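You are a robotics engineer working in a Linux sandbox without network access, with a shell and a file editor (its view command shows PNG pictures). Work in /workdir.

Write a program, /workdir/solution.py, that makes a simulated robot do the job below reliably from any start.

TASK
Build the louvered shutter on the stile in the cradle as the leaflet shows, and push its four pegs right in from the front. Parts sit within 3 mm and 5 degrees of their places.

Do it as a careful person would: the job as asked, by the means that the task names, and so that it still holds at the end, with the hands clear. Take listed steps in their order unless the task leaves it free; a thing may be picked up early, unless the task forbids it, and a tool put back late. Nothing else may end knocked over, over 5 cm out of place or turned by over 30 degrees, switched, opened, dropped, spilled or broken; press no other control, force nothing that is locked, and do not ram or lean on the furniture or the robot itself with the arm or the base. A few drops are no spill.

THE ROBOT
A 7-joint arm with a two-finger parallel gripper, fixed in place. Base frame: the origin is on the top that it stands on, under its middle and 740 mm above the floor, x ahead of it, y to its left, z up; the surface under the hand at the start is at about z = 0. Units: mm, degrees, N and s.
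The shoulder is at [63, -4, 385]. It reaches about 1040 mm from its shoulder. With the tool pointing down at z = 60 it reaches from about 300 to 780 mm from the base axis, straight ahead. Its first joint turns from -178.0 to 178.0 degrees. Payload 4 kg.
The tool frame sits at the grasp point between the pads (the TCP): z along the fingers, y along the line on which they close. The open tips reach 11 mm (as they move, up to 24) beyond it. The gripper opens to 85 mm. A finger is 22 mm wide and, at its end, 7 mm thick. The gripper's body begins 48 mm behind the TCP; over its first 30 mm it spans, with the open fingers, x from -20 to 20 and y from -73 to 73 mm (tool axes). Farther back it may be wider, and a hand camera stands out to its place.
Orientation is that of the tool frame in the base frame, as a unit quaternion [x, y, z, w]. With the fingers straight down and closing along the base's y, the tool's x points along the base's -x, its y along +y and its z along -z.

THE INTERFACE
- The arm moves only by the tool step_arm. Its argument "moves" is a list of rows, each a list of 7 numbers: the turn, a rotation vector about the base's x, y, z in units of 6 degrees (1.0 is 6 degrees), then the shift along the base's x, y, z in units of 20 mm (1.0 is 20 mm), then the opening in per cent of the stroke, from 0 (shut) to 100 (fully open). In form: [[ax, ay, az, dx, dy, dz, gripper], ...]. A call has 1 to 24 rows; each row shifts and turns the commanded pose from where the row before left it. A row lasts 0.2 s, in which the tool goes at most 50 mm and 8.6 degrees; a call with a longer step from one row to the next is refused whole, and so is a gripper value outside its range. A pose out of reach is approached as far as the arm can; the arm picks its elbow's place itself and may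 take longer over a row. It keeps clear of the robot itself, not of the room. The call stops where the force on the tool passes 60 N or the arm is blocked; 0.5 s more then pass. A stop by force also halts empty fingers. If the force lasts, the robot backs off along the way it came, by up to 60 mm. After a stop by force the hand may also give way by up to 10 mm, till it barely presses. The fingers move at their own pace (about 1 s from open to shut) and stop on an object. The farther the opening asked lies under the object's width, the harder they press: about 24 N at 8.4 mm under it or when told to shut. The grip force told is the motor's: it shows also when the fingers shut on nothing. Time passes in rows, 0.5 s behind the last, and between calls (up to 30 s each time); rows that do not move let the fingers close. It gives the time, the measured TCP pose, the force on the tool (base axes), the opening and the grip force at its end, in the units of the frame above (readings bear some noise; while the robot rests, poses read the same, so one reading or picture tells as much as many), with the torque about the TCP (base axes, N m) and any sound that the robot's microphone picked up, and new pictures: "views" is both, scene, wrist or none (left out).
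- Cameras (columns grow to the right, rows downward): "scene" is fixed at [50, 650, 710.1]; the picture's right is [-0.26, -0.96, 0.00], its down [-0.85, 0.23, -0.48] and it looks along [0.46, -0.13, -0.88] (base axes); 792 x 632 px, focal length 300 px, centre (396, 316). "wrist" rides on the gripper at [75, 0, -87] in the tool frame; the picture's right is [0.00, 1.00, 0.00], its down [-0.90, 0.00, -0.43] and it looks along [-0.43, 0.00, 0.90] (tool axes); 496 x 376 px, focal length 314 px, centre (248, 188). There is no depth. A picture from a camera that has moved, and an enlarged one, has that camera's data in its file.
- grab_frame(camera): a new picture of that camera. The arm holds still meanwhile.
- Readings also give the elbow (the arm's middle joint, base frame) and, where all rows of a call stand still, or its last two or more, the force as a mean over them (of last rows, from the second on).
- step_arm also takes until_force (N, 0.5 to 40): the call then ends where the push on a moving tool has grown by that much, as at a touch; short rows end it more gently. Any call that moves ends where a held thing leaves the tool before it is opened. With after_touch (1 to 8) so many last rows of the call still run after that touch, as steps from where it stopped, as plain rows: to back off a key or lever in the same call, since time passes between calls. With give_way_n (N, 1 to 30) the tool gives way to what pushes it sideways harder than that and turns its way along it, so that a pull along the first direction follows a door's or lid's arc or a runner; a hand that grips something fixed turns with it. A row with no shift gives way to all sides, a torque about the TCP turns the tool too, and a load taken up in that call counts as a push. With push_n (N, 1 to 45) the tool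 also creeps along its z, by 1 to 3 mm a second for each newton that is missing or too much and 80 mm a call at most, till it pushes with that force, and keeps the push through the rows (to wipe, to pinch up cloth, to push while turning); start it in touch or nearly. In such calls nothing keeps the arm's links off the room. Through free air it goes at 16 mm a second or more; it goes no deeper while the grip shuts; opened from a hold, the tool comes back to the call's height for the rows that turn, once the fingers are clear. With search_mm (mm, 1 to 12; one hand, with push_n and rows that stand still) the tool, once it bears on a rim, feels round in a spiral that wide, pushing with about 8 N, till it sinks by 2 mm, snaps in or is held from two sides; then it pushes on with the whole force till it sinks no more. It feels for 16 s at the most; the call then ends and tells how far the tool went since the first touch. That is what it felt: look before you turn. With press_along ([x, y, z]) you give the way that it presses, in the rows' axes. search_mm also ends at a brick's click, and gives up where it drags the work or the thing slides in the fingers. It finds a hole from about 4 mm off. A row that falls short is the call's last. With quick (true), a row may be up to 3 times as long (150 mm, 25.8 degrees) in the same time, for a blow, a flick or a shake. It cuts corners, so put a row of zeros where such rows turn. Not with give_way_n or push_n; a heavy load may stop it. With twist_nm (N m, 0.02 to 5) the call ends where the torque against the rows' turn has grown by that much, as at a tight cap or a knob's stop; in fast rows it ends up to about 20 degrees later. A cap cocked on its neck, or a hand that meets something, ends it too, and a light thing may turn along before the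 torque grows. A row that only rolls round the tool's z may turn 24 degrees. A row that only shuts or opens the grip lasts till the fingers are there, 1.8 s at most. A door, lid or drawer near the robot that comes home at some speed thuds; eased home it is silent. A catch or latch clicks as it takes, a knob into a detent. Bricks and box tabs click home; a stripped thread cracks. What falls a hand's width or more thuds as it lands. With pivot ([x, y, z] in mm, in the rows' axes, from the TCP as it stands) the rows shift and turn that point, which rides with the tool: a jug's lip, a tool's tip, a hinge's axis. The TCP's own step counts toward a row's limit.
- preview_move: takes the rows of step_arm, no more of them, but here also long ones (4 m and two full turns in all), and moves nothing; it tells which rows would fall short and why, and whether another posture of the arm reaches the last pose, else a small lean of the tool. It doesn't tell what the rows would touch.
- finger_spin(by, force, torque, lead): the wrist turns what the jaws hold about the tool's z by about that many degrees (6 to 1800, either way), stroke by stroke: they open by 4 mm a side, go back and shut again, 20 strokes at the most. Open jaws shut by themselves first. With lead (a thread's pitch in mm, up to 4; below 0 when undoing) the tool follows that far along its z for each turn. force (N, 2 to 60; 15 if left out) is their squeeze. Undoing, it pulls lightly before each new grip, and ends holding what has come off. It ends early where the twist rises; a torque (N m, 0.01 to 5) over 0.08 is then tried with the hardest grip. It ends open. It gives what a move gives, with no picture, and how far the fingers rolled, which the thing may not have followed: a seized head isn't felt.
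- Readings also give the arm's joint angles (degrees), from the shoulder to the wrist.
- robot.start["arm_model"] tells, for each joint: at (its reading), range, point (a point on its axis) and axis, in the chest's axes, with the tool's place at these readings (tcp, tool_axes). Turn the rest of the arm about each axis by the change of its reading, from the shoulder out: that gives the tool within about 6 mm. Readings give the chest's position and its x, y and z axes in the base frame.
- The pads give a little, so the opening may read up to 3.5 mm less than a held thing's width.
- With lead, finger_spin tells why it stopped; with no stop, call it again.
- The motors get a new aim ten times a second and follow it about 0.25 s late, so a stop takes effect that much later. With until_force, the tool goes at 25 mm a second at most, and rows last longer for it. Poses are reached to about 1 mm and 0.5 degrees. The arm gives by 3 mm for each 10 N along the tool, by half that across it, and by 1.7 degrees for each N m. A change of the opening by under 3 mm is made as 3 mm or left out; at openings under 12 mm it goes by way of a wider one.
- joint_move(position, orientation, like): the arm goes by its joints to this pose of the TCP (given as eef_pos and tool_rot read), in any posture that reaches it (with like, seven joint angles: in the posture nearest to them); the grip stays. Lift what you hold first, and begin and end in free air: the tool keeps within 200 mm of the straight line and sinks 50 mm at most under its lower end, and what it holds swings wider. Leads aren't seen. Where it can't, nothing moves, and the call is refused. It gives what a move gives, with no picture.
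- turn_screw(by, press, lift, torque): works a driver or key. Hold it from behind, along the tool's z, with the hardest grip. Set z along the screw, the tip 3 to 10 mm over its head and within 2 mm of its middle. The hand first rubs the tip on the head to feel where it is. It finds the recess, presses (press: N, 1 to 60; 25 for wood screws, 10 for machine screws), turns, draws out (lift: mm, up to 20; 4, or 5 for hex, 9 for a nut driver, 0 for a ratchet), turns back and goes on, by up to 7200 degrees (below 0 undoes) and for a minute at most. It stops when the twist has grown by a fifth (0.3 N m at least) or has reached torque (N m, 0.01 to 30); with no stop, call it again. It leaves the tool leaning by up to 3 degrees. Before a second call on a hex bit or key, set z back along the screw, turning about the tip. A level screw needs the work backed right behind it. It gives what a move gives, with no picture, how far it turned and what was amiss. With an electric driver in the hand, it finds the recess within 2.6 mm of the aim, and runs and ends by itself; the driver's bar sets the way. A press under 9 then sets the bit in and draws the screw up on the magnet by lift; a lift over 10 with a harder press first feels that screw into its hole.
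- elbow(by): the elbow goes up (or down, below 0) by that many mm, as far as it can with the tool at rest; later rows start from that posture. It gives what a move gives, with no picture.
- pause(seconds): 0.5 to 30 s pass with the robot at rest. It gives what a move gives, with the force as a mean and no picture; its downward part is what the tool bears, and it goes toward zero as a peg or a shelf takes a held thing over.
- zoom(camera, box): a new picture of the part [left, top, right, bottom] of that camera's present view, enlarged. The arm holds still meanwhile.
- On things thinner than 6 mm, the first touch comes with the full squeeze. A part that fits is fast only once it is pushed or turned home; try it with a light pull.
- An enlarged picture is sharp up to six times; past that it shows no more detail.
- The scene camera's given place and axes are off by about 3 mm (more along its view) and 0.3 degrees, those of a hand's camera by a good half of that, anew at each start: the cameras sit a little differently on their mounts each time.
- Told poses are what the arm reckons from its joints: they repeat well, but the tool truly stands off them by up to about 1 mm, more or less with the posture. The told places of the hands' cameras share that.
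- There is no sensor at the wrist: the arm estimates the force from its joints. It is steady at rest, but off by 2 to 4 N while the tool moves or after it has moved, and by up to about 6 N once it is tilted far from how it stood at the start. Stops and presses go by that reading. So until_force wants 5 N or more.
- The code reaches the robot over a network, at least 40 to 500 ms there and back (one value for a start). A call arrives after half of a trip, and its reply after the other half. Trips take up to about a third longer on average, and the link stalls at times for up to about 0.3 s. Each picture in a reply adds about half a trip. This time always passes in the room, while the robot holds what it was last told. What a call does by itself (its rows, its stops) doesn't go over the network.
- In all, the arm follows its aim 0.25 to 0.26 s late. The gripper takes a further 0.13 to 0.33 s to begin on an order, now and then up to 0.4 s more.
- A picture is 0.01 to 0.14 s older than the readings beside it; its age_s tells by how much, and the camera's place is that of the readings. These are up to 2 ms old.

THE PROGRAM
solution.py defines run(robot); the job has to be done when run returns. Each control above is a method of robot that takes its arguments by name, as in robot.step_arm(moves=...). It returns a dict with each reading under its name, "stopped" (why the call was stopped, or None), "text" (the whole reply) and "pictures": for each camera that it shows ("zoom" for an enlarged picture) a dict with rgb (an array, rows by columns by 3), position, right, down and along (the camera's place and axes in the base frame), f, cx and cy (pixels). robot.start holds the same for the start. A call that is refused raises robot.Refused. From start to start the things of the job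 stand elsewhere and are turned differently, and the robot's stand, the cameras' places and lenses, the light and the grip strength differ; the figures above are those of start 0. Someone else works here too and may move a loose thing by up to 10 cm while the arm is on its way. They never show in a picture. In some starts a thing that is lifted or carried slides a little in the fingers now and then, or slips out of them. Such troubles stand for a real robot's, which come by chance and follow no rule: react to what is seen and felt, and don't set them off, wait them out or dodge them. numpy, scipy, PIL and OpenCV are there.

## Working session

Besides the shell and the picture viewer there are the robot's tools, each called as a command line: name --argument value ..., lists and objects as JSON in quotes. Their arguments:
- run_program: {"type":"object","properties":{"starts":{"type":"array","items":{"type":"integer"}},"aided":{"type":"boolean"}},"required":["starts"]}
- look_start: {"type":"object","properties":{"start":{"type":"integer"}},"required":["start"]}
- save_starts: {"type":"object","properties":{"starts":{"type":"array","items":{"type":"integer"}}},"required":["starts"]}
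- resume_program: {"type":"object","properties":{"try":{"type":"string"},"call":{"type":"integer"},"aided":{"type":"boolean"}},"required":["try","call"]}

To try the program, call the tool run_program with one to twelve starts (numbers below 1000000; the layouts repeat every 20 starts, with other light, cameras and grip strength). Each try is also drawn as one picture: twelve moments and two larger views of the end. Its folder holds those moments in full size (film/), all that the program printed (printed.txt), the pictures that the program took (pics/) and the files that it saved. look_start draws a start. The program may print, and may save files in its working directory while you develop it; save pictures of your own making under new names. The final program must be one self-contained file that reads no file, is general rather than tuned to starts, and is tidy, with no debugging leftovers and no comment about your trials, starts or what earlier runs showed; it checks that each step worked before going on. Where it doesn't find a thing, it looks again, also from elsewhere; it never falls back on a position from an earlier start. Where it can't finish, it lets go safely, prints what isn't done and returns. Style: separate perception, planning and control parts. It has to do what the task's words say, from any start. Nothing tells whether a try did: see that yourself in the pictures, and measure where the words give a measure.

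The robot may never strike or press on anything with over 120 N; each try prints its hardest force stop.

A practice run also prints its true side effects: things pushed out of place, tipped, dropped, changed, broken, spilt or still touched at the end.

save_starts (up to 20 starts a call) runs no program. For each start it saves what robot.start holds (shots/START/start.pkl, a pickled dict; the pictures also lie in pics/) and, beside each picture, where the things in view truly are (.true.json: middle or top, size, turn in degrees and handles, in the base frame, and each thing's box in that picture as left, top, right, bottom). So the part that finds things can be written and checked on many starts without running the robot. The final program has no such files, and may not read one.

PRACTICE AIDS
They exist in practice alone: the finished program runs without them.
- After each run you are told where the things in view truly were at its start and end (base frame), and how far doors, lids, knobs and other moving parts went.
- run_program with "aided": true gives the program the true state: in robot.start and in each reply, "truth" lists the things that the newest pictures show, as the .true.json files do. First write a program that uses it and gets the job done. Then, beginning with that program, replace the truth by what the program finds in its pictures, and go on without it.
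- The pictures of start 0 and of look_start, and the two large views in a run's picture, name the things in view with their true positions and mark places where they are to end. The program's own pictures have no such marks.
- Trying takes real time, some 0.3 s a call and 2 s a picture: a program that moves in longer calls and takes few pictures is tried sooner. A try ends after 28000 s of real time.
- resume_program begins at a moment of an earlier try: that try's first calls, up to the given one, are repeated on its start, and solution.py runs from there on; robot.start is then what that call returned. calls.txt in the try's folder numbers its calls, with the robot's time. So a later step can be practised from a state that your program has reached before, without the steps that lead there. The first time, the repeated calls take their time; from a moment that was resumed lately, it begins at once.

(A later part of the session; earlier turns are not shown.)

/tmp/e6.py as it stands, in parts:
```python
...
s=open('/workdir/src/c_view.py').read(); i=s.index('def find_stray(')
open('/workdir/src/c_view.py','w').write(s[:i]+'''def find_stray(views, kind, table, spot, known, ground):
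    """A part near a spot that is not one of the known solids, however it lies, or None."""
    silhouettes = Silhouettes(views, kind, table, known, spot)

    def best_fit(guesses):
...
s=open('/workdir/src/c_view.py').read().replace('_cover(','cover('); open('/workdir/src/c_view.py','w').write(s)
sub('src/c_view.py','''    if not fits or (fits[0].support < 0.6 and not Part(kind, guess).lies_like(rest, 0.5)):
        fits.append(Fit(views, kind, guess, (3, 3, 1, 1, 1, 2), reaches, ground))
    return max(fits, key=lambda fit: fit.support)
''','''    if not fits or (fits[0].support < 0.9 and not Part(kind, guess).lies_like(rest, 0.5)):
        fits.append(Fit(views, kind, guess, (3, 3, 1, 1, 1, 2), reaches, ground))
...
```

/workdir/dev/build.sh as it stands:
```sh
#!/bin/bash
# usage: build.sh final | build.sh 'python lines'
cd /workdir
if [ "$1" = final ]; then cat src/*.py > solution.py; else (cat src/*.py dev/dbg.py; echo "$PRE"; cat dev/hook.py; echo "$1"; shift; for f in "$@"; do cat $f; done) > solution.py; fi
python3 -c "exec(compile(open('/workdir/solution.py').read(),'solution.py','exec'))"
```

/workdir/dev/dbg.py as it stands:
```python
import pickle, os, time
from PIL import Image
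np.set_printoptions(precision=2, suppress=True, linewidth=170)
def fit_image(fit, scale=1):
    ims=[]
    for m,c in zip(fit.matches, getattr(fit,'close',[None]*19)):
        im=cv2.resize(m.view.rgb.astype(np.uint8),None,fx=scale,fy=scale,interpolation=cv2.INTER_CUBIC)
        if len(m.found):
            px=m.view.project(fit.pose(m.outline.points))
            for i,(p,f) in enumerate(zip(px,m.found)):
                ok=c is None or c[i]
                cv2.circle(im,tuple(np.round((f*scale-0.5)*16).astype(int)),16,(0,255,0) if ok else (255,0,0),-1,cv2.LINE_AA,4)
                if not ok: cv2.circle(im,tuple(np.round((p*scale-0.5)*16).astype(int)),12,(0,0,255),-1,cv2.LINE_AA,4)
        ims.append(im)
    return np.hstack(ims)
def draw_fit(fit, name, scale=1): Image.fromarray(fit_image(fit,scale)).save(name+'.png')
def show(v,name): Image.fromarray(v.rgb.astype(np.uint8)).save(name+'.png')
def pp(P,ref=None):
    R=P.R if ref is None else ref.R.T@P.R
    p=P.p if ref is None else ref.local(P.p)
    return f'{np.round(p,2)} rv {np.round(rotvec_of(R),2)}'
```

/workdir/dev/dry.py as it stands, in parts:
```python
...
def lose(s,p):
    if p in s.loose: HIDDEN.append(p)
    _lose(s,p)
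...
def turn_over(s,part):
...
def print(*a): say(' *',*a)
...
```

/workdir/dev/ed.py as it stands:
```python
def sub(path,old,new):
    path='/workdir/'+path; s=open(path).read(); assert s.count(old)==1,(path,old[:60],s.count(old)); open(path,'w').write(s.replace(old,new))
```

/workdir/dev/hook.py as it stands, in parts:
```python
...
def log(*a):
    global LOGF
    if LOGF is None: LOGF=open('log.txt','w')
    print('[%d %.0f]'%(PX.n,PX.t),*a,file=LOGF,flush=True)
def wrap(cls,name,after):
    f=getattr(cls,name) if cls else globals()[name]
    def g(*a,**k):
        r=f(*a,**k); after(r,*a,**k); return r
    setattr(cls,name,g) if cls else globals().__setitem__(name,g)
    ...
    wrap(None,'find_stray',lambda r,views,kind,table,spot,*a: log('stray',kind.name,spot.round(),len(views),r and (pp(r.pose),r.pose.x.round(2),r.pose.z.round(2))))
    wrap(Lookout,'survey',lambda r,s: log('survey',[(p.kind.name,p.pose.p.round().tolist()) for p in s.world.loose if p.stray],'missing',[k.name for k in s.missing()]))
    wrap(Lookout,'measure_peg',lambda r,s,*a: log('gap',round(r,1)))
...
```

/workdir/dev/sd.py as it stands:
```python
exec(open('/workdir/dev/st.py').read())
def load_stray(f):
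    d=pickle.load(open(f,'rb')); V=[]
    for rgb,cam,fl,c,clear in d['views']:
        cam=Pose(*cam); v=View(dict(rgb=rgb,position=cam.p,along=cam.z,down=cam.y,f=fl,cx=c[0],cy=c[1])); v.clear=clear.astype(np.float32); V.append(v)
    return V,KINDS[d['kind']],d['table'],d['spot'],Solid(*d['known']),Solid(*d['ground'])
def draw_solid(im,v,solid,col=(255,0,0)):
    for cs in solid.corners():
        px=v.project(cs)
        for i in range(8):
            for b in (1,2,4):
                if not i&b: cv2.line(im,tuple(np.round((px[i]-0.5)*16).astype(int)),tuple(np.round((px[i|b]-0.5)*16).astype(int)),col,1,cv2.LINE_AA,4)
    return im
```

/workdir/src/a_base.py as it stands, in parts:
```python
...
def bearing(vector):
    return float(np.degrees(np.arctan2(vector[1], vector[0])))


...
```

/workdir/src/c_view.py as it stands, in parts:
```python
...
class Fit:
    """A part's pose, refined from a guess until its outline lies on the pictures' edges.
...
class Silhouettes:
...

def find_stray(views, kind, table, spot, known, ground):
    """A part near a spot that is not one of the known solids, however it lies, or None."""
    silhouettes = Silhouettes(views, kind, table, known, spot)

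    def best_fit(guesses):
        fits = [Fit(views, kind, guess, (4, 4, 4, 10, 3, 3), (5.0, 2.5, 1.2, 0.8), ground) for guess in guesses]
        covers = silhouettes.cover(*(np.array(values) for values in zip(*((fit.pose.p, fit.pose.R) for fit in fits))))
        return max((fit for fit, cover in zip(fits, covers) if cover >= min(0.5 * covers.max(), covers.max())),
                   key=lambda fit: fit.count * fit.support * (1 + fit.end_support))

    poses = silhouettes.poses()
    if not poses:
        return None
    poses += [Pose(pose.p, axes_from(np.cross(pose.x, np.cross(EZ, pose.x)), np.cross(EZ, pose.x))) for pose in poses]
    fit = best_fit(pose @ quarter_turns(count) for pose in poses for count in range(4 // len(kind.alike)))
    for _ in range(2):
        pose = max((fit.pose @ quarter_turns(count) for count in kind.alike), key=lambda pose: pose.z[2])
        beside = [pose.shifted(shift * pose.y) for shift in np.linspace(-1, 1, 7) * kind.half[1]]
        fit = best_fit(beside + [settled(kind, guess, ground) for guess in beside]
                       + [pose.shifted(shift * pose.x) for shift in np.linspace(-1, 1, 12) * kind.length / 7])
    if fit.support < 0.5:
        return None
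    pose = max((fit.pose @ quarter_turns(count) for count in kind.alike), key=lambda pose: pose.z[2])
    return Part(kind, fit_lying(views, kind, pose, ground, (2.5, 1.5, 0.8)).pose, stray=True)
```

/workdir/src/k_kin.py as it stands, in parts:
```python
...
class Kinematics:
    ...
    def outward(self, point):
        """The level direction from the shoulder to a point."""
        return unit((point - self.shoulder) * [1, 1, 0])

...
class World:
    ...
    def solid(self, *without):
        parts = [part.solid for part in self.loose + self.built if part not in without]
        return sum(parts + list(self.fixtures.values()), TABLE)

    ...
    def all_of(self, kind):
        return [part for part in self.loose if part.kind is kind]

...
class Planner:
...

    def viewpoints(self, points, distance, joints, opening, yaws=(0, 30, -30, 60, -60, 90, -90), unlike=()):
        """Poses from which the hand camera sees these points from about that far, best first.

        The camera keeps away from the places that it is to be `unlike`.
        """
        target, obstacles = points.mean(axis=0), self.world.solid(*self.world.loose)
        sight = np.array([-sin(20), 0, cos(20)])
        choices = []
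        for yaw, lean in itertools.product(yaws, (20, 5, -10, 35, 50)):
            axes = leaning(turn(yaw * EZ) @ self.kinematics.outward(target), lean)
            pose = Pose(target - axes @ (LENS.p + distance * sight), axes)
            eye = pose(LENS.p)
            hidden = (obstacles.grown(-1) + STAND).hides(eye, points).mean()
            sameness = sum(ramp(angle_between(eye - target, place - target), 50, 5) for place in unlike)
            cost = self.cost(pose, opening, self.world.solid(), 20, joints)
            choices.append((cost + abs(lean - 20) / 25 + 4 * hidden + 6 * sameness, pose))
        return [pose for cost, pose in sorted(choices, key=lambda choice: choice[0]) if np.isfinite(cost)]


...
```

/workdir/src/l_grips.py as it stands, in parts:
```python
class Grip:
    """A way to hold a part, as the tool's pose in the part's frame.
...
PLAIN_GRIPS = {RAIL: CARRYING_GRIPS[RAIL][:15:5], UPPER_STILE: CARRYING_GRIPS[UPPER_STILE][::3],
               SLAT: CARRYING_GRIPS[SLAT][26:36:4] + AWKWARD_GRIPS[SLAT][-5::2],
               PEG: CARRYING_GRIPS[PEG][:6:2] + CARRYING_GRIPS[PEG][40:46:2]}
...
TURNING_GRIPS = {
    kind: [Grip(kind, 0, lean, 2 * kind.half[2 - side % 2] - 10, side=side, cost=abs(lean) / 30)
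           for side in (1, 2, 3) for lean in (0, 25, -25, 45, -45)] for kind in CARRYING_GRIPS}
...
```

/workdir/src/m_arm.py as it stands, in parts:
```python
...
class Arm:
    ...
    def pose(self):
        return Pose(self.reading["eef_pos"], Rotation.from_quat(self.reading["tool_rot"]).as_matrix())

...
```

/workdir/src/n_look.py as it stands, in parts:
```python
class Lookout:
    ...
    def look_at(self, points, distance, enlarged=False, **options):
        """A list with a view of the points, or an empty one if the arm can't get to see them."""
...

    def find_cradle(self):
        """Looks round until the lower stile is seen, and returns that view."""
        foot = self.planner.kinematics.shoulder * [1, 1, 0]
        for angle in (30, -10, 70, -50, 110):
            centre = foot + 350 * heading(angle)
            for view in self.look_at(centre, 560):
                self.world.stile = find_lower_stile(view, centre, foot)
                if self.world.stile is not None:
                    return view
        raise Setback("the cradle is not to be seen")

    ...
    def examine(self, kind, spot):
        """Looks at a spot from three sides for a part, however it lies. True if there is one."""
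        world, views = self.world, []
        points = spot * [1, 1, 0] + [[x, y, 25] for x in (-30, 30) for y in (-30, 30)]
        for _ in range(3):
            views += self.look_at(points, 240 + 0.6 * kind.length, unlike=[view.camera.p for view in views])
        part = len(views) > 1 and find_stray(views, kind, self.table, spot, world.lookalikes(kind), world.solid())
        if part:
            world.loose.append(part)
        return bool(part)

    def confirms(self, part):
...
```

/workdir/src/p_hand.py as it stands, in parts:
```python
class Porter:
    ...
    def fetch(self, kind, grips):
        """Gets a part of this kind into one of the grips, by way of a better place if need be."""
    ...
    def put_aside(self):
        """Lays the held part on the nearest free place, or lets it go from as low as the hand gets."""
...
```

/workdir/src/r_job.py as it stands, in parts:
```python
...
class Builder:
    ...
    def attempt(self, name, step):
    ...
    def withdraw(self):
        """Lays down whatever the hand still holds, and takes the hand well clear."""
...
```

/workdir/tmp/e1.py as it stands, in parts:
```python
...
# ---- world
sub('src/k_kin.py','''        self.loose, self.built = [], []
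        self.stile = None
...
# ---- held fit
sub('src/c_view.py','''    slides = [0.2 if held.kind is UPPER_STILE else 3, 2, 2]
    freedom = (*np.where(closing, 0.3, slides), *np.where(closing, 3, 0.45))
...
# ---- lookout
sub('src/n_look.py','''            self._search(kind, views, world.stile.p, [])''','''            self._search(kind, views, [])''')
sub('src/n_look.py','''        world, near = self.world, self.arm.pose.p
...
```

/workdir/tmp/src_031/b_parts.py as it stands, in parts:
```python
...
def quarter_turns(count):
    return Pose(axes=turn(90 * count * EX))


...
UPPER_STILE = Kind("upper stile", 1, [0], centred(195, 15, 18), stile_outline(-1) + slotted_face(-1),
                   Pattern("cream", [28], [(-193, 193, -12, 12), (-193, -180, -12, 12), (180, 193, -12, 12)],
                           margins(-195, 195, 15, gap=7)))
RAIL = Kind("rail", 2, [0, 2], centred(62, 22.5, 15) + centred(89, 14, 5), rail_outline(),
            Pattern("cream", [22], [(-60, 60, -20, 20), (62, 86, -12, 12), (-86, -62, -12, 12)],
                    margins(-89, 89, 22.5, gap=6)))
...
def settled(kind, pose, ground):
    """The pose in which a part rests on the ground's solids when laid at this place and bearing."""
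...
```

View /workdir/tmp/m.png

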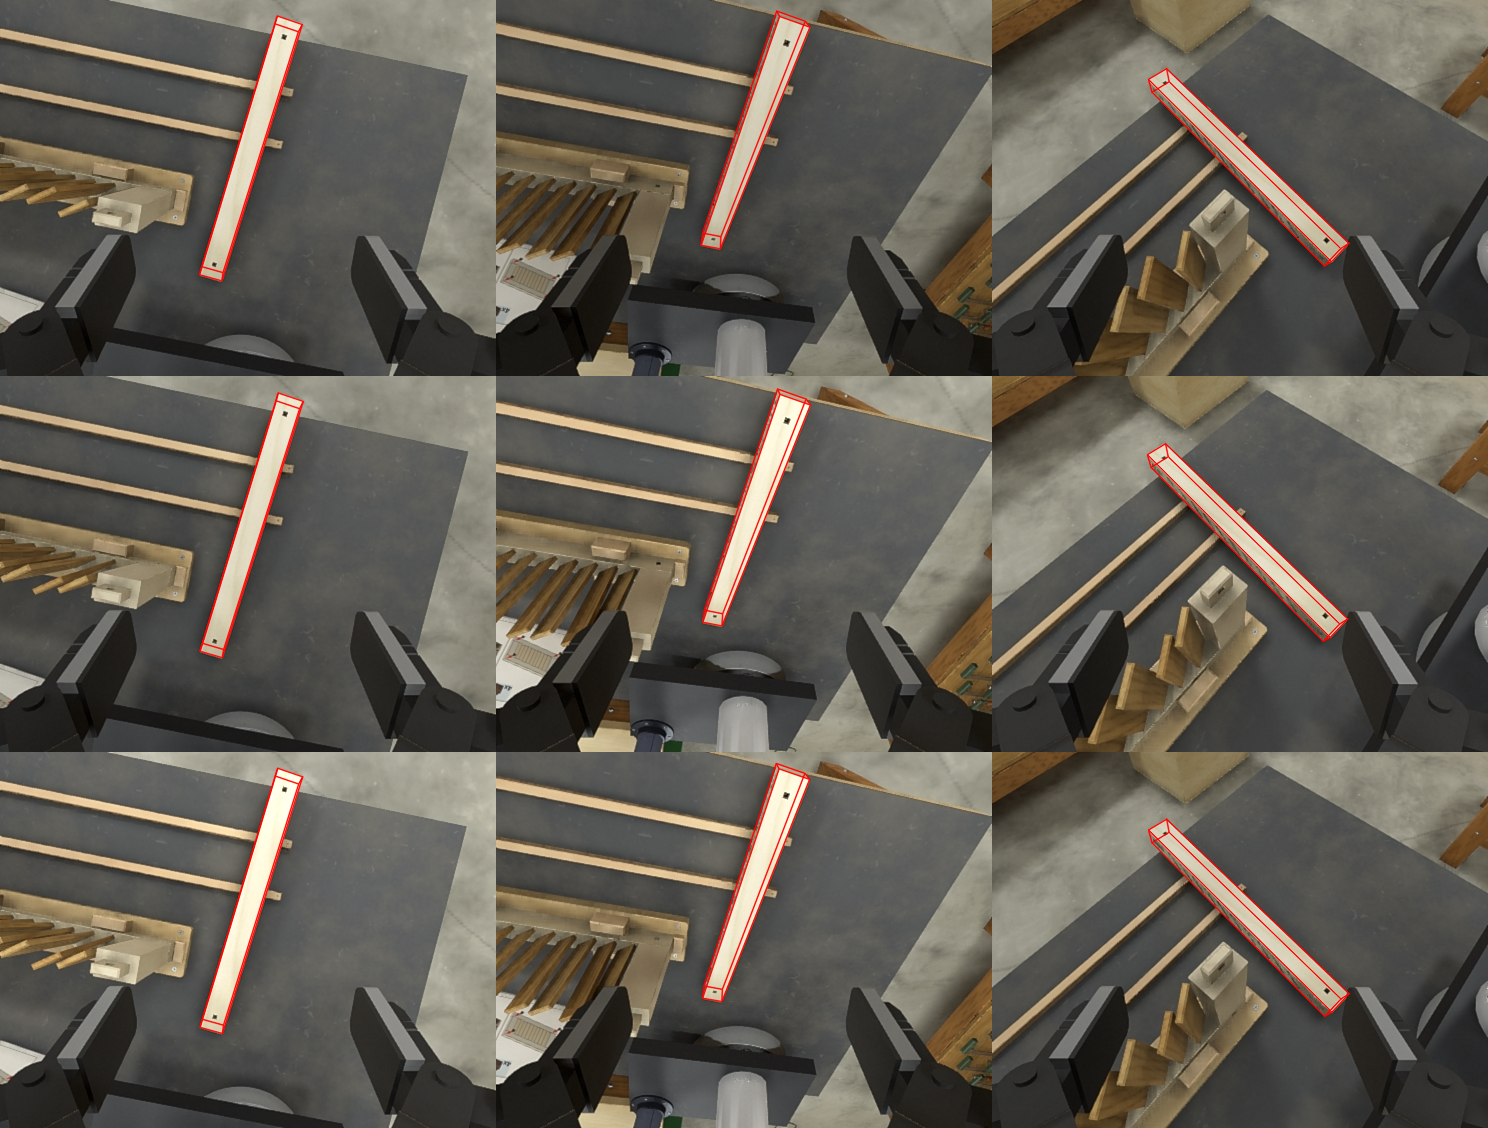

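```bash
cd /workdir; export OMP_NUM_THREADS=1; python3 - <<'E'
import sys; sys.path.insert(0,'dev')
from ed import sub
sub('src/c_view.py','''    fit = best_fit(pose @ quarter_turns(count) for pose in poses for count in range(4 // len(kind.alike)))
''','''    sides = [quarter_turns(count) for count in range(4 // len(kind.alike))]
    fit = best_fit(pose @ side for pose in poses for side in sides)
''')
sub('src/c_view.py','''        fit = best_fit(beside + [settled(kind, guess, ground) for guess in beside]
''','''        fit = best_fit(beside + [settled(kind, guess, ground) for guess in beside] + [pose @ side for side in sides[1:]]
''')
E
cat > dev/sup.py <<'E'
exec(open('/workdir/dev/sd.py').read())
import re
fs=[f for r in sys.argv[1:] for f in sorted(glob.glob(f'/workdir/runs/{r}/stray*.pkl'),key=lambda f:int(re.findall(r'\d+',f)[-1]))]
for f in fs:
    V,kind,table,spot,known,ground=load_stray(f)
    if kind is not UPPER_STILE: continue
    r=find_stray(V,kind,table,spot,known,ground)
    if r is None: print(f[-25:],None); continue
    S=[Fit(V,kind,r.pose@quarter_turns(c),(4,4,4,10,3,3),(2.5,1.2,0.8),ground) for c in (0,2)]
    print(f[-25:],spot.round(),r.pose.p.round(),r.pose.z.round(1),' | '.join('%.2f %.2f %d = %d'%(s.support,s.end_support,s.count,s.count*s.support*(1+s.end_support)) for s in S),flush=True)
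E
python3 dev/sup.py 031_start42 > tmp/u0.txt & python3 dev/sup.py 031_start52 031_start49 > tmp/u1.txt; wait; cat tmp/u0.txt tmp/u1.txt | cut -c8- | sed 's/  */ /g'
```

```text
art42/stray143.pkl [ 210. -171. 18.] [ 244. -167. 18.] [0. 0. 1.] 0.86 0.69 645 = 938 | 0.29 0.50 683 = 296
art42/stray229.pkl [ 244. -168. 18.] [ 245. -167. 17.] [ 0. -0. 1.] 0.90 0.86 701 = 1169 | 0.30 0.62 726 = 358
art42/stray552.pkl [333. -53. 18.] [335. -55. 22.] [ 0.9 -0.4 0. ] 0.87 0.91 739 = 1231 | 0.56 0.80 773 = 777
art42/stray583.pkl [ 356. -144. 18.] [ 356. -128. 15.] [ 0.1 -1. -0. ] 0.92 0.92 749 = 1329 | 0.67 0.83 820 = 1000
art42/stray613.pkl [ 354. -123. 18.] [ 355. -126. 15.] [-0.1 1. 0. ] 0.96 0.92 778 = 1428 | 0.91 0.90 738 = 1276
art42/stray641.pkl [ 357. -145. 18.] [ 356. -132. 15.] [-0.1 1. 0. ] 0.68 0.83 847 = 1054 | 0.93 0.93 752 = 1343
art42/stray675.pkl [ 355. -128. 18.] [ 356. -131. 15.] [-0.1 1. -0. ] 0.91 0.87 797 = 1360 | 0.92 0.91 746 = 1307
art42/stray703.pkl [ 357. -144. 18.] [ 356. -139. 15.] [-0.1 1. -0. ] 0.96 0.94 792 = 1484 | 0.92 0.94 750 = 1342
art42/stray743.pkl [ 354. -132. 18.] [ 355. -136. 15.] [-0.1 1. 0. ] 0.97 0.91 785 = 1447 | 0.92 0.90 747 = 1307
art42/stray772.pkl [ 357. -144. 18.] [ 357. -139. 15.] [-0.1 1. 0. ] 0.98 0.93 792 = 1490 | 0.92 0.93 749 = 1332
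art42/stray802.pkl [ 357. -144. 18.] [ 356. -136. 15.] [-0.1 1. 0. ] 0.97 0.93 789 = 1479 | 0.92 0.92 751 = 1333
art42/stray830.pkl [ 357. -144. 18.] [ 356. -133. 15.] [-0.1 1. -0. ] 0.76 0.86 823 = 1166 | 0.91 0.92 742 = 1305
art42/stray858.pkl [ 357. -145. 18.] [ 354. -122. 15.] [ 0.1 -1. 0. ] 0.98 0.94 815 = 1551 | 0.56 0.85 946 = 984
art42/stray888.pkl [ 353. -117. 18.] [ 354. -120. 15.] [ 0.1 -1. 0. ] 0.98 0.92 792 = 1483 | 0.74 0.88 830 = 1152
art42/stray922.pkl [ 336. -111. 18.] [ 337. -115. 15.] [-0.1 -1. 0. ] 0.86 0.88 685 = 1099 | 0.54 0.76 727 = 697
art42/stray952.pkl [ 357. -145. 18.] [ 358. -165. 15.] [ 0.1 -1. -0. ] 0.95 0.92 805 = 1470 | 0.91 0.92 771 = 1351
art42/stray981.pkl [ 357. -144. 18.] [ 356. -119. 15.] [ 0.1 -1. -0. ] 0.98 0.94 819 = 1565 | 0.55 0.85 956 = 967
rt42/stray1009.pkl [ 356. -144. 18.] [ 358. -162. 15.] [ 0.1 -1. -0. ] 0.96 0.92 809 = 1487 | 0.93 0.91 752 = 1331
rt42/stray1043.pkl [ 356. -229. 18.] [ 358. -227. 14.] [ 0.1 -1. -0.1] 0.92 0.89 603 = 1040 | 0.66 0.87 822 = 1011
rt42/stray1072.pkl [ 357. -144. 18.] [ 353. -123. 15.] [ 0. -1. 0.] 0.98 0.94 811 = 1541 | 0.57 0.85 935 = 987
rt42/stray1102.pkl [ 352. -105. 18.] [ 353. -105. 15.] [ 0. -1. 0.] 0.92 0.90 748 = 1311 | 0.60 0.82 808 = 881
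rt42/stray1134.pkl [ 352. -100. 18.] [ 353. -102. 15.] [ 0. -1. -0.] 0.90 0.87 726 = 1217 | 0.59 0.79 788 = 827
rt42/stray1164.pkl [ 357. -145. 18.] [ 354. -128. 15.] [ 0.1 -1. 0. ] 0.92 0.93 778 = 1384 | 0.61 0.86 914 = 1041
rt42/stray1194.pkl [ 356. -145. 18.] [ 356. -138. 15.] [-0.1 1. -0. ] 0.89 0.87 798 = 1332 | 0.91 0.92 741 = 1295
rt42/stray1224.pkl [ 357. -145. 18.] [ 357. -134. 15.] [-0.1 1. -0. ] 0.87 0.87 807 = 1315 | 0.93 0.94 754 = 1356
rt42/stray1254.pkl [ 357. -145. 18.] [ 356. -132. 15.] [ 0.1 -1. -0. ] 0.92 0.92 746 = 1316 | 0.80 0.84 798 = 1168
art52/stray623.pkl [373. -68. 18.] [374. -67. 17.] [ 0. 0. -1.] 0.96 0.90 2236 = 4083 | 0.88 0.87 658 = 1081
art52/stray658.pkl [375. -62. 18.] [375. -62. 17.] [ 0. 0. -1.] 0.92 0.89 2157 = 3751 | 0.94 0.85 630 = 1096
art52/stray691.pkl [390. -11. 18.] [391. 1. 13.] [-0.1 -1. -0.1] 0.83 0.78 1062 = 1565 | 0.90 0.81 690 = 1131
art52/stray722.pkl [390. -12. 18.] [392. -9. 13.] [0.1 1. 0. ] 0.98 0.91 708 = 1315 | 0.62 0.90 817 = 969
art52/stray757.pkl [400. 68. 28.] [401. 67. 25.] [-0.1 -1. -0. ] 0.72 0.86 964 = 1297 | 0.89 0.89 705 = 1181
art52/stray789.pkl [400. 67. 28.] [401. 66. 25.] [-0.1 -1. -0. ] 0.74 0.91 991 = 1405 | 0.86 0.90 689 = 1131
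art52/stray821.pkl [399. 66. 28.] [401. 66. 24.] [-0.1 -1. -0. ] 0.77 0.88 1049 = 1516 | 0.87 0.88 692 = 1131
art52/stray853.pkl [399. 66. 28.] [401. 65. 25.] [-0.1 -1. -0. ] 0.79 0.91 1082 = 1635 | 0.86 0.89 680 = 1097
art52/stray887.pkl [399. 64. 28.] [401. 63. 24.] [-0.1 -1. -0. ] 0.75 0.85 993 = 1367 | 0.81 0.70 628 = 866
art52/stray914.pkl [ 374. -102. 18.] [ 379. -117. 14.] [ 0.2 -1. -0. ] 0.91 0.90 1227 = 2130 | 0.93 0.96 770 = 1405
art52/stray943.pkl [ 376. -101. 18.] [ 377. -102. 14.] [ 0.3 -0.9 -0. ] 0.88 0.88 1174 = 1949 | 0.66 0.81 766 = 909
art52/stray971.pkl [ 374. -102. 18.] [ 376. -107. 14.] [ 0.2 -1. -0. ] 0.91 0.87 1191 = 2031 | 0.93 0.95 728 = 1327
art52/stray999.pkl [ 374. -102. 18.] [ 377. -110. 14.] [ 0.2 -1. -0. ] 0.88 0.82 1168 = 1868 | 0.90 0.82 715 = 1170
rt52/stray1032.pkl [454. -30. 18.] [417. -29. 17.] [ 0. 0. -1.] 0.99 0.96 2298 = 4486 | 0.98 0.92 644 = 1209
art49/stray839.pkl [ 300. -189. 18.] [ 301. -190. 15.] [ 0. -1. -0.] 0.88 0.87 747 = 1230 | 0.56 0.80 722 = 720
art49/stray873.pkl [ 416. -138. 18.] [ 414. -140. 15.] [ 0.3 1. -0. ] 0.76 0.78 996 = 1342 | 0.91 0.86 708 = 1197
art49/stray901.pkl [ 394. -135. 18.] [ 393. -125. 15.] [-0.1 1. 0. ] 0.95 0.95 795 = 1480 | 0.93 0.95 752 = 1358
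art49/stray935.pkl [355. -97. 18.] [354. -94. 22.] [-0. -0.9 -0.4] 0.90 0.93 1215 = 2105 | 0.94 0.93 766 = 1382
art49/stray967.pkl [ 352. -122. 18.] [ 353. -120. 16.] [-0. -1. -0.] 0.98 0.93 797 = 1512 | 0.64 0.88 802 = 964
art49/stray999.pkl [ 354. -103. 18.] [ 355. -105. 15.] [ 0. -1. -0.] 0.90 0.90 762 = 1301 | 0.58 0.83 741 = 790
rt49/stray1029.pkl [ 356. -145. 18.] [ 357. -163. 15.] [ 0.1 -1. -0. ] 0.97 0.91 822 = 1526 | 0.93 0.91 786 = 1393
rt49/stray1061.pkl [ 363. -203. 18.] [ 363. -202. 18.] [-0. -0. -1.] 0.98 0.84 2288 = 4127 | 0.93 0.78 681 = 1129
rt49/stray1094.pkl [ 413. -124. 18.] [ 413. -124. 18.] [-0. 0. -1.] 0.95 0.85 2221 = 3918 | 0.84 0.78 614 = 925
rt49/stray1129.pkl [378. -95. 18.] [378. -95. 18.] [ 0. 0. -1.] 0.99 0.96 2321 = 4537 | 0.98 0.95 711 = 1362
rt49/stray1158.pkl [ 374. -102. 18.] [379. -87. 15.] [-0.3 -0.9 -0.1] 0.96 0.88 760 = 1380 | 0.60 0.78 798 = 850
rt49/stray1191.pkl [ 358. -127. 18.] [ 358. -127. 18.] [-0. 0. -1.] 0.98 0.87 2306 = 4215 | 0.94 0.82 700 = 1193
rt49/stray1218.pkl [ 365. -124. 18.] [ 372. -109. 15.] [-0.4 -0.9 -0. ] 0.99 0.95 786 = 1515 | 0.59 0.85 786 = 857
rt49/stray1243.pkl [ 356. -145. 18.] [ 357. -156. 15.] [ 0.1 -1. 0. ] 0.97 0.89 788 = 1448 | 0.93 0.90 752 = 1321
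rt49/stray1273.pkl [ 356. -145. 18.] [ 357. -153. 15.] [ 0.1 -1. 0. ] 0.98 0.92 795 = 1498 | 0.94 0.92 762 = 1376
rt49/stray1302.pkl [ 356. -145. 18.] [ 357. -154. 15.] [ 0.1 -1. 0. ] 0.98 0.91 792 = 1476 | 0.93 0.91 756 = 1345
rt49/stray1331.pkl [ 357. -145. 18.] [ 357. -154. 15.] [ 0.1 -1. 0. ] 0.98 0.92 795 = 1498 | 0.94 0.92 766 = 1390
rt49/stray1360.pkl [ 356. -145. 18.] [ 358. -156. 15.] [ 0.1 -1. 0. ] 0.97 0.91 791 = 1469 | 0.93 0.91 758 = 1349
```

```bash
cd /workdir; export OMP_NUM_THREADS=1; python3 - <<'E'
import sys; sys.path.insert(0,'dev')
from ed import sub
sub('src/k_kin.py','''    def viewpoints(self, points, distance, joints, opening, yaws=(0, 30, -30, 60, -60, 90, -90), unlike=()):
''','''    def viewpoints(self, points, distance, joints, opening, yaws=(0, 30, -30, 60, -60, 90, -90),
                   leans=(20, 5, -10, 35, 50), unlike=()):
''')
sub('src/k_kin.py','itertools.product(yaws, (20, 5, -10, 35, 50))','itertools.product(yaws, leans)')
sub('src/c_view.py','''def find_stray(''','''def right_way_round(views, part, obstacles):
    """The part's pose, or that after a half turn about its length if the views show it so."""
    poses = [part.pose, part.pose @ quarter_turns(2)]
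    fits = [Fit(views, part.kind, pose, (1, 2, 2, 2, 1, 1), obstacles=obstacles) for pose in poses]
    return poses[np.argmax([fit.count * fit.support for fit in fits])]


def find_stray(''')
sub('src/n_look.py','''        if part:
            world.loose.append(part)
        return bool(part)
''','''        if not part:
            return False
        world.loose.append(part)
        if kind is UPPER_STILE and part.side % 2:
            part.pose = right_way_round(self.view_flank(part), part, world.solid(part))
        return True
''')
sub('src/n_look.py','''    def find_cradle(self):''','''    def view_flank(self, part):
        """A slanting view across a long part."""
        across = bearing(part.pose.x) + 90 - bearing(self.planner.kinematics.outward(part.pose.p))
        return self.look_at(part.pose.p, 260, yaws=across + np.array([0, 25, -25, 180, 155, 205]), leans=(58, -18))

    def find_cradle(self):''')
sub('dev/hook.py',"    wrap(Lookout,'survey'","    wrap(None,'right_way_round',lambda r,views,part,ob: log('flank',len(views),r.z.round(1),[(round(f.support,2),f.count) for f in (Fit(views,part.kind,r@quarter_turns(c),(1,2,2,2,1,1),obstacles=ob) for c in (0,2))]))\n    wrap(Lookout,'survey'")
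E
grep -nE "PRINT|INJECT|stray|turnplan|dragplan|=====" runs/031_start52/log.txt | cut -c1-120 | tail -32 | head -20; ls runs/031_start52/ck_* runs/031_start42/ck_fail* runs/031_start49/ck_fail* | tr '\n' ' '; grep -c REFUSED runs/031_start{52,42,49}/log.txt; sed -n '/^class Fit/,/^def calibrate/p' src/c_view.py | grep -n "len(m.found)"
```

```text
272:[691 1688] stray upper stile [390. -11.  18.] 3 ('[391.25   1.3   13.53] rv [  -3.24 -129.7   121.32]', array([-1.  
273:[691 1688] turnplan upper stile 1 [389.7  -11.32  29.73] rv [  0.77  44.29 172.46]
281:[722 1767] stray upper stile [390. -12.  18.] 3 ('[391.89  -9.25  13.37] rv [-89.21   5.05  -4.99]', array([ 0.99, -
282:[722 1767] turnplan upper stile 1 [389.7  -11.32  29.73] rv [-28.8    0.5   -1.96]
286:[736 1803] INJECT upper stile at [-371.  -81.   72.]
288:[739 1808] PRINT upper stile: the upper stile slipped out of the fingers (injected)
290:[757 1852] stray upper stile [400.  68.  28.] 3 ('[397.52  65.98  30.8 ] rv [-15.34  -2.01  -6.09]', array([ 0.99, -
296:[771 1885] PRINT upper stile: the fingers missed the upper stile
298:[789 1928] stray upper stile [400.  67.  28.] 3 ('[397.27  64.86  31.04] rv [-15.69  -2.16  -6.13]', array([ 0.99, -
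304:[803 1970] PRINT upper stile: the fingers missed the upper stile
306:[821 2016] stray upper stile [399.  66.  28.] 3 ('[396.93  64.3   30.82] rv [-15.71  -2.2   -6.09]', array([ 0.99, -
312:[835 2058] PRINT upper stile: the fingers missed the upper stile
314:[853 2104] stray upper stile [399.  66.  28.] 3 ('[396.75  63.57  31.3 ] rv [ -3.21  23.7  172.25]', array([-0.99,  
321:[869 2142] PRINT upper stile: the fingers missed the upper stile
323:[887 2184] stray upper stile [399.  64.  28.] 3 ('[400.68  63.42  23.89] rv [ -10.08 -128.72  123.21]', array([-0.99
325:[887 2184] turnplan upper stile 1 [ 373.75 -101.78   34.17] rv [28.7   3.02 11.75]
333:[914 2260] stray upper stile [ 374. -102.   18.] 3 ('[ 378.6  -117.01   13.9 ] rv [89.96 11.54 11.21]', array([ 0.97
334:[914 2260] turnplan upper stile 3 [ 373.75 -101.78   29.73] rv [28.7   3.02 11.75]
339:[925 2288] PRINT upper stile: the upper stile slipped out of the fingers
341:[943 2332] stray upper stile [ 376. -101.   18.] 3 ('[ 376.67 -101.53   13.71] rv [ -19.3   117.92 -116.86]', array(
runs/031_start42/ck_fail1024.pkl runs/031_start42/ck_fail1083.pkl runs/031_start42/ck_fail1116.pkl runs/031_start42/ck_fail123.pkl runs/031_start42/ck_fail1272.pkl runs/031_start42/ck_fail1276.pkl runs/031_start42/ck_fail208.pkl runs/031_start42/ck_fail324.pkl runs/031_start42/ck_fail400.pkl runs/031_start42/ck_fail534.pkl runs/031_start42/ck_fail594.pkl runs/031_start42/ck_fail655.pkl runs/031_start42/ck_fail721.pkl runs/031_start42/ck_fail870.pkl runs/031_start42/ck_fail903.pkl runs/031_start49/ck_fail1042.pkl runs/031_start49/ck_fail1076.pkl runs/031_start49/ck_fail1110.pkl runs/031_start49/ck_fail1171.pkl runs/031_start49/ck_fail125.pkl runs/031_start49/ck_fail1371.pkl runs/031_start49/ck_fail1374.pkl runs/031_start49/ck_fail168.pkl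 runs/031_start49/ck_fail225.pkl runs/031_start49/ck_fail279.pkl runs/031_start49/ck_fail361.pkl runs/031_start49/ck_fail384.pkl runs/031_start49/ck_fail455.pkl runs/031_start49/ck_fail541.pkl runs/031_start49/ck_fail697.pkl runs/031_start49/ck_fail723.pkl runs/031_start49/ck_fail818.pkl runs/031_start49/ck_fail855.pkl runs/031_start49/ck_fail916.pkl runs/031_start49/ck_fail948.pkl runs/031_start49/ck_fail981.pkl runs/031_start52/ck_fail1014.pkl runs/031_start52/ck_fail1040.pkl runs/031_start52/ck_fail1043.pkl runs/031_start52/ck_fail27.pkl runs/031_start52/ck_fail328.pkl runs/031_start52/ck_fail419.pkl runs/031_start52/ck_fail482.pkl runs/031_start52/ck_fail519.pkl runs/031_start52/ck_fail58.pkl runs/031_start52/ck_fail605.pkl runs/031_start52/ck_fail640.pkl runs/031_start52/ck_fail739.pkl runs/031_start52/ck_fail771.pkl runs/031_start52/ck_fail803.pkl runs/031_start52/ck_fail835.pkl runs/031_start52/ck_fail869.pkl runs/031_start52/ck_fail925.pkl runs/031_start52/ck_rail1.pkl runs/031_start52/ck_rail2.pkl runs/031_start52/ck_slat1.pkl runs/031_start52/ck_slat10.pkl runs/031_start52/ck_slat2.pkl runs/031_start52/ck_slat3.pkl runs/031_start52/ck_slat4.pkl runs/031_start52/ck_slat5.pkl runs/031_start52/ck_slat6.pkl runs/031_start52/ck_slat7.pkl runs/031_start52/ck_slat8.pkl runs/031_start52/ck_slat9.pkl runs/031_start52/ck_upperstile.pkl runs/031_start52/log.txt:3
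runs/031_start42/log.txt:5
runs/031_start49/log.txt:1
16:            if sum(len(m.found) for m in self.matches) < 8:
```

```bash
cd /workdir; cat > dev/turntest.py <<'E'
# practice only: tip parts onto wrong sides and let the program put them right
class Any(Part):
    side=property(lambda s:1)
def spoil(b,kind):
    part=b.world.all_of(kind)[0]; side=part.side; keep=TURNING_GRIPS[kind]
    TURNING_GRIPS[kind]=[Grip(kind,0,lean,2*kind.half[2-side%2]-10,side=side+4,cost=abs(lean)/30) for lean in (0,25,-25)]
    part.__class__=Any
    try: ok=b.porter.turn_over(part)
    finally: TURNING_GRIPS[kind]=keep; part.__class__=Part
    b.world.lose(part); b.lookout.examine(kind,part.pose.p); 
    log('SPOILED',kind.name,ok,[p.side for p in b.world.all_of(kind)])
    b.world.loose.sort(key=lambda p:not p.stray)
def AFTER(b):
    for kind,n in ((UPPER_STILE,1),(UPPER_STILE,2),(RAIL,1),(UPPER_STILE,1)):
        def bad():
            for _ in range(n): spoil(b,kind)
        def good():
            b.porter.fetch(kind,PLAIN_GRIPS[kind]); b.porter.put_aside(); log('GOOD',kind.name)
        b.attempt('spoil',bad); b.attempt('fix',good)
    b.withdraw()
UNTIL='rail 1'
E
dev/build.sh 'pass' dev/turntest.py
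```

```text
(no output)
```

run_program --starts '[42,49,52,39]'

```text
start 42: the program ran to its end; ended at 753 s after 342 calls; force stops 0; side effects: none; picture: runs/032_start42/film.png
truly, at the start (base frame, mm): upper shutter stile middle [245.0, -168.0, 18.0], turned -174.0 degrees; tenoned shutter rail middle [474.0, 578.0, 15.0], turned 86.0 degrees; tenoned shutter rail middle [436.0, 670.0, 15.0], turned 91.0 degrees; louver slat middle [400.0, -74.0, 12.0], turned 100.0 degrees; louver slat middle [470.0, -7.0, 15.0], turned 89.0 degrees; louver slat middle [489.0, 86.0, 15.0], turned 91.0 degrees; louver slat middle [470.0, 144.0, 15.0], turned 89.0 degrees; louver slat middle [478.0, 201.0, 15.0], turned 90.0 degrees; louver slat middle [478.0, 262.0, 15.0], turned 96.0 degrees; louver slat middle [483.0, 328.0, 15.0], turned 89.0 degrees; louver slat middle [475.0, 384.0, 15.0], turned 87.0 degrees; louver slat middle [484.0, 446.0, 15.0], turned 88.0 degrees; louver slat middle [475.0, 514.0, 15.0], turned 88.0 degrees; square walnut peg middle [270.0, 517.0, 8.0], turned 134.0 degrees; square walnut peg middle [357.0, 519.0, 8.0], turned 71.0 degrees; square walnut peg middle [234.0, 576.0, 8.0], turned 66.0 degrees
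truly, at the end (base frame, mm): upper shutter stile middle [357.0, -145.0, 18.0], turned -176.0 degrees; tenoned shutter rail middle [474.0, 578.0, 15.0], turned 86.0 degrees; tenoned shutter rail middle [226.0, 450.0, 15.0], turned -170.0 degrees; louver slat middle [400.0, -74.0, 12.0], turned 100.0 degrees; louver slat middle [470.0, -7.0, 15.0], turned 89.0 degrees; louver slat middle [489.0, 86.0, 15.0], turned 91.0 degrees; louver slat middle [470.0, 144.0, 15.0], turned 89.0 degrees; louver slat middle [478.0, 201.0, 15.0], turned 90.0 degrees; louver slat middle [478.0, 262.0, 15.0], turned 96.0 degrees; louver slat middle [483.0, 328.0, 15.0], turned 89.0 degrees; louver slat middle [475.0, 384.0, 15.0], turned 87.0 degrees; louver slat middle [484.0, 446.0, 15.0], turned 88.0 degrees; louver slat middle [475.0, 514.0, 15.0], turned 88.0 degrees; square walnut peg middle [270.0, 517.0, 8.0], turned 134.0 degrees; square walnut peg middle [357.0, 519.0, 8.0], turned 71.0 degrees; square walnut peg middle [234.0, 576.0, 8.0], turned 66.0 degrees
calls 342 time 753.1

start 49: the program ran to its end; ended at 851 s after 373 calls; force stops 0; side effects: none; picture: runs/032_start49/film.png
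truly, at the start (base frame, mm): upper shutter stile middle [289.0, -178.0, 18.0], turned -178.0 degrees; tenoned shutter rail middle [436.0, 596.0, 15.0], turned 96.0 degrees; tenoned shutter rail middle [474.0, 707.0, 15.0], turned 101.0 degrees; louver slat middle [437.0, -105.0, 3.0], turned 85.0 degrees; louver slat middle [405.0, 9.0, 13.0], turned 96.0 degrees; louver slat middle [450.0, 84.0, 15.0], turned 85.0 degrees; louver slat middle [453.0, 145.0, 15.0], turned 94.0 degrees; louver slat middle [453.0, 203.0, 15.0], turned 90.0 degrees; louver slat middle [459.0, 265.0, 15.0], turned 85.0 degrees; louver slat middle [468.0, 320.0, 15.0], turned 89.0 degrees; louver slat middle [472.0, 379.0, 15.0], turned 94.0 degrees; louver slat middle [480.0, 433.0, 15.0], turned 91.0 degrees; louver slat middle [455.0, 494.0, 15.0], turned 89.0 degrees; square walnut peg middle [214.0, 399.0, 8.0], turned 122.0 degrees; square walnut peg middle [322.0, 499.0, 8.0], turned 110.0 degrees; square walnut peg middle [264.0, 546.0, 8.0], turned 95.0 degrees
truly, at the end (base frame, mm): upper shutter stile middle [355.0, -144.0, 18.0], turned 154.0 degrees; tenoned shutter rail middle [436.0, 596.0, 15.0], turned 96.0 degrees; tenoned shutter rail middle [285.0, 620.0, 15.0], turned -50.0 degrees; louver slat middle [440.0, -100.0, 3.0], turned 84.0 degrees; louver slat middle [405.0, 9.0, 13.0], turned 96.0 degrees; louver slat middle [450.0, 84.0, 15.0], turned 85.0 degrees; louver slat middle [453.0, 145.0, 15.0], turned 94.0 degrees; louver slat middle [453.0, 203.0, 15.0], turned 90.0 degrees; louver slat middle [459.0, 265.0, 15.0], turned 85.0 degrees; louver slat middle [468.0, 320.0, 15.0], turned 89.0 degrees; louver slat middle [472.0, 379.0, 15.0], turned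 94.0 degrees; louver slat middle [480.0, 433.0, 15.0], turned 91.0 degrees; louver slat middle [455.0, 494.0, 15.0], turned 89.0 degrees; square walnut peg middle [214.0, 399.0, 8.0], turned 122.0 degrees; square walnut peg middle [322.0, 499.0, 8.0], turned 110.0 degrees; square walnut peg middle [264.0, 546.0, 8.0], turned 95.0 degrees
fix: the rail slipped out of the fingers
calls 373 time 850.7

start 52: the program ran to its end; ended at 1139 s after 479 calls; force stops 0; side effects: none; picture: runs/032_start52/film.png
truly, at the start (base frame, mm): upper shutter stile middle [314.0, -104.0, 18.0], turned -158.0 degrees; tenoned shutter rail middle [462.0, 698.0, 15.0], turned 83.0 degrees; tenoned shutter rail middle [446.0, 786.0, 15.0], turned 80.0 degrees; louver slat middle [351.0, 30.0, 9.0], turned 95.0 degrees; louver slat middle [463.0, 111.0, 15.0], turned 92.0 degrees; louver slat middle [462.0, 179.0, 15.0], turned 90.0 degrees; louver slat middle [452.0, 238.0, 15.0], turned 87.0 degrees; louver slat middle [447.0, 294.0, 15.0], turned 92.0 degrees; louver slat middle [452.0, 362.0, 15.0], turned 94.0 degrees; louver slat middle [464.0, 417.0, 15.0], turned 90.0 degrees; louver slat middle [446.0, 480.0, 15.0], turned 88.0 degrees; louver slat middle [482.0, 540.0, 15.0], turned 87.0 degrees; louver slat middle [463.0, 602.0, 15.0], turned 92.0 degrees; square walnut peg middle [226.0, 530.0, 8.0], turned -27.0 degrees; square walnut peg middle [341.0, 589.0, 8.0], turned 97.0 degrees; square walnut peg middle [251.0, 652.0, 8.0], turned 101.0 degrees
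truly, at the end (base frame, mm): upper shutter stile middle [373.0, -101.0, 18.0], turned -168.0 degrees; tenoned shutter rail middle [178.0, 558.0, 15.0], turned 168.0 degrees; tenoned shutter rail middle [446.0, 786.0, 15.0], turned 80.0 degrees; louver slat middle [351.0, 30.0, 9.0], turned 95.0 degrees; louver slat middle [463.0, 111.0, 15.0], turned 92.0 degrees; louver slat middle [462.0, 179.0, 15.0], turned 90.0 degrees; louver slat middle [452.0, 238.0, 15.0], turned 87.0 degrees; louver slat middle [447.0, 294.0, 15.0], turned 92.0 degrees; louver slat middle [452.0, 362.0, 15.0], turned 94.0 degrees; louver slat middle [464.0, 417.0, 15.0], turned 90.0 degrees; louver slat middle [446.0, 480.0, 15.0], turned 88.0 degrees; louver slat middle [482.0, 540.0, 15.0], turned 87.0 degrees; louver slat middle [463.0, 602.0, 15.0], turned 92.0 degrees; square walnut peg middle [226.0, 530.0, 8.0], turned -27.0 degrees; square walnut peg middle [341.0, 589.0, 8.0], turned 97.0 degrees; square walnut peg middle [251.0, 652.0, 8.0], turned 101.0 degrees
spoil: the upper stile slipped out of the fingers
calls 479 time 1137.8

start 39: the program ran to its end; ended at 898 s after 385 calls; force stops 0; side effects: none; picture: runs/032_start39/film.png
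truly, at the start (base frame, mm): upper shutter stile middle [48.0, -283.0, 18.0], turned 139.0 degrees; tenoned shutter rail middle [728.0, 118.0, 15.0], turned 44.0 degrees; tenoned shutter rail middle [786.0, 206.0, 15.0], turned 71.0 degrees; louver slat middle [254.0, -338.0, 15.0], turned 52.0 degrees; louver slat middle [316.0, -297.0, 15.0], turned 41.0 degrees; louver slat middle [342.0, -243.0, 15.0], turned 46.0 degrees; louver slat middle [380.0, -187.0, 15.0], turned 38.0 degrees; louver slat middle [444.0, -170.0, 15.0], turned 44.0 degrees; louver slat middle [467.0, -108.0, 15.0], turned 48.0 degrees; louver slat middle [512.0, -75.0, 15.0], turned 44.0 degrees; louver slat middle [561.0, -32.0, 15.0], turned 43.0 degrees; louver slat middle [596.0, 22.0, 15.0], turned 40.0 degrees; louver slat middle [683.0, 68.0, 15.0], turned 54.0 degrees; square walnut peg middle [567.0, 206.0, 8.0], turned 28.0 degrees; square walnut peg middle [451.0, 218.0, 8.0], turned 28.0 degrees; square walnut peg middle [614.0, 278.0, 8.0], turned 66.0 degrees
truly, at the end (base frame, mm): upper shutter stile middle [61.0, -329.0, 18.0], turned 150.0 degrees; tenoned shutter rail middle [728.0, 118.0, 15.0], turned 44.0 degrees; tenoned shutter rail middle [746.0, 224.0, 15.0], turned 48.0 degrees; louver slat middle [254.0, -338.0, 15.0], turned 52.0 degrees; louver slat middle [316.0, -297.0, 15.0], turned 41.0 degrees; louver slat middle [342.0, -243.0, 15.0], turned 46.0 degrees; louver slat middle [380.0, -187.0, 15.0], turned 38.0 degrees; louver slat middle [444.0, -170.0, 15.0], turned 44.0 degrees; louver slat middle [467.0, -108.0, 15.0], turned 48.0 degrees; louver slat middle [512.0, -75.0, 15.0], turned 44.0 degrees; louver slat middle [561.0, -32.0, 15.0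], turned 43.0 degrees; louver slat middle [596.0, 22.0, 15.0], turned 40.0 degrees; louver slat middle [683.0, 68.0, 15.0], turned 54.0 degrees; square walnut peg middle [567.0, 206.0, 8.0], turned 28.0 degrees; square walnut peg middle [451.0, 218.0, 8.0], turned 28.0 degrees; square walnut peg middle [614.0, 278.0, 8.0], turned 66.0 degrees
calls 385 time 897.6
```

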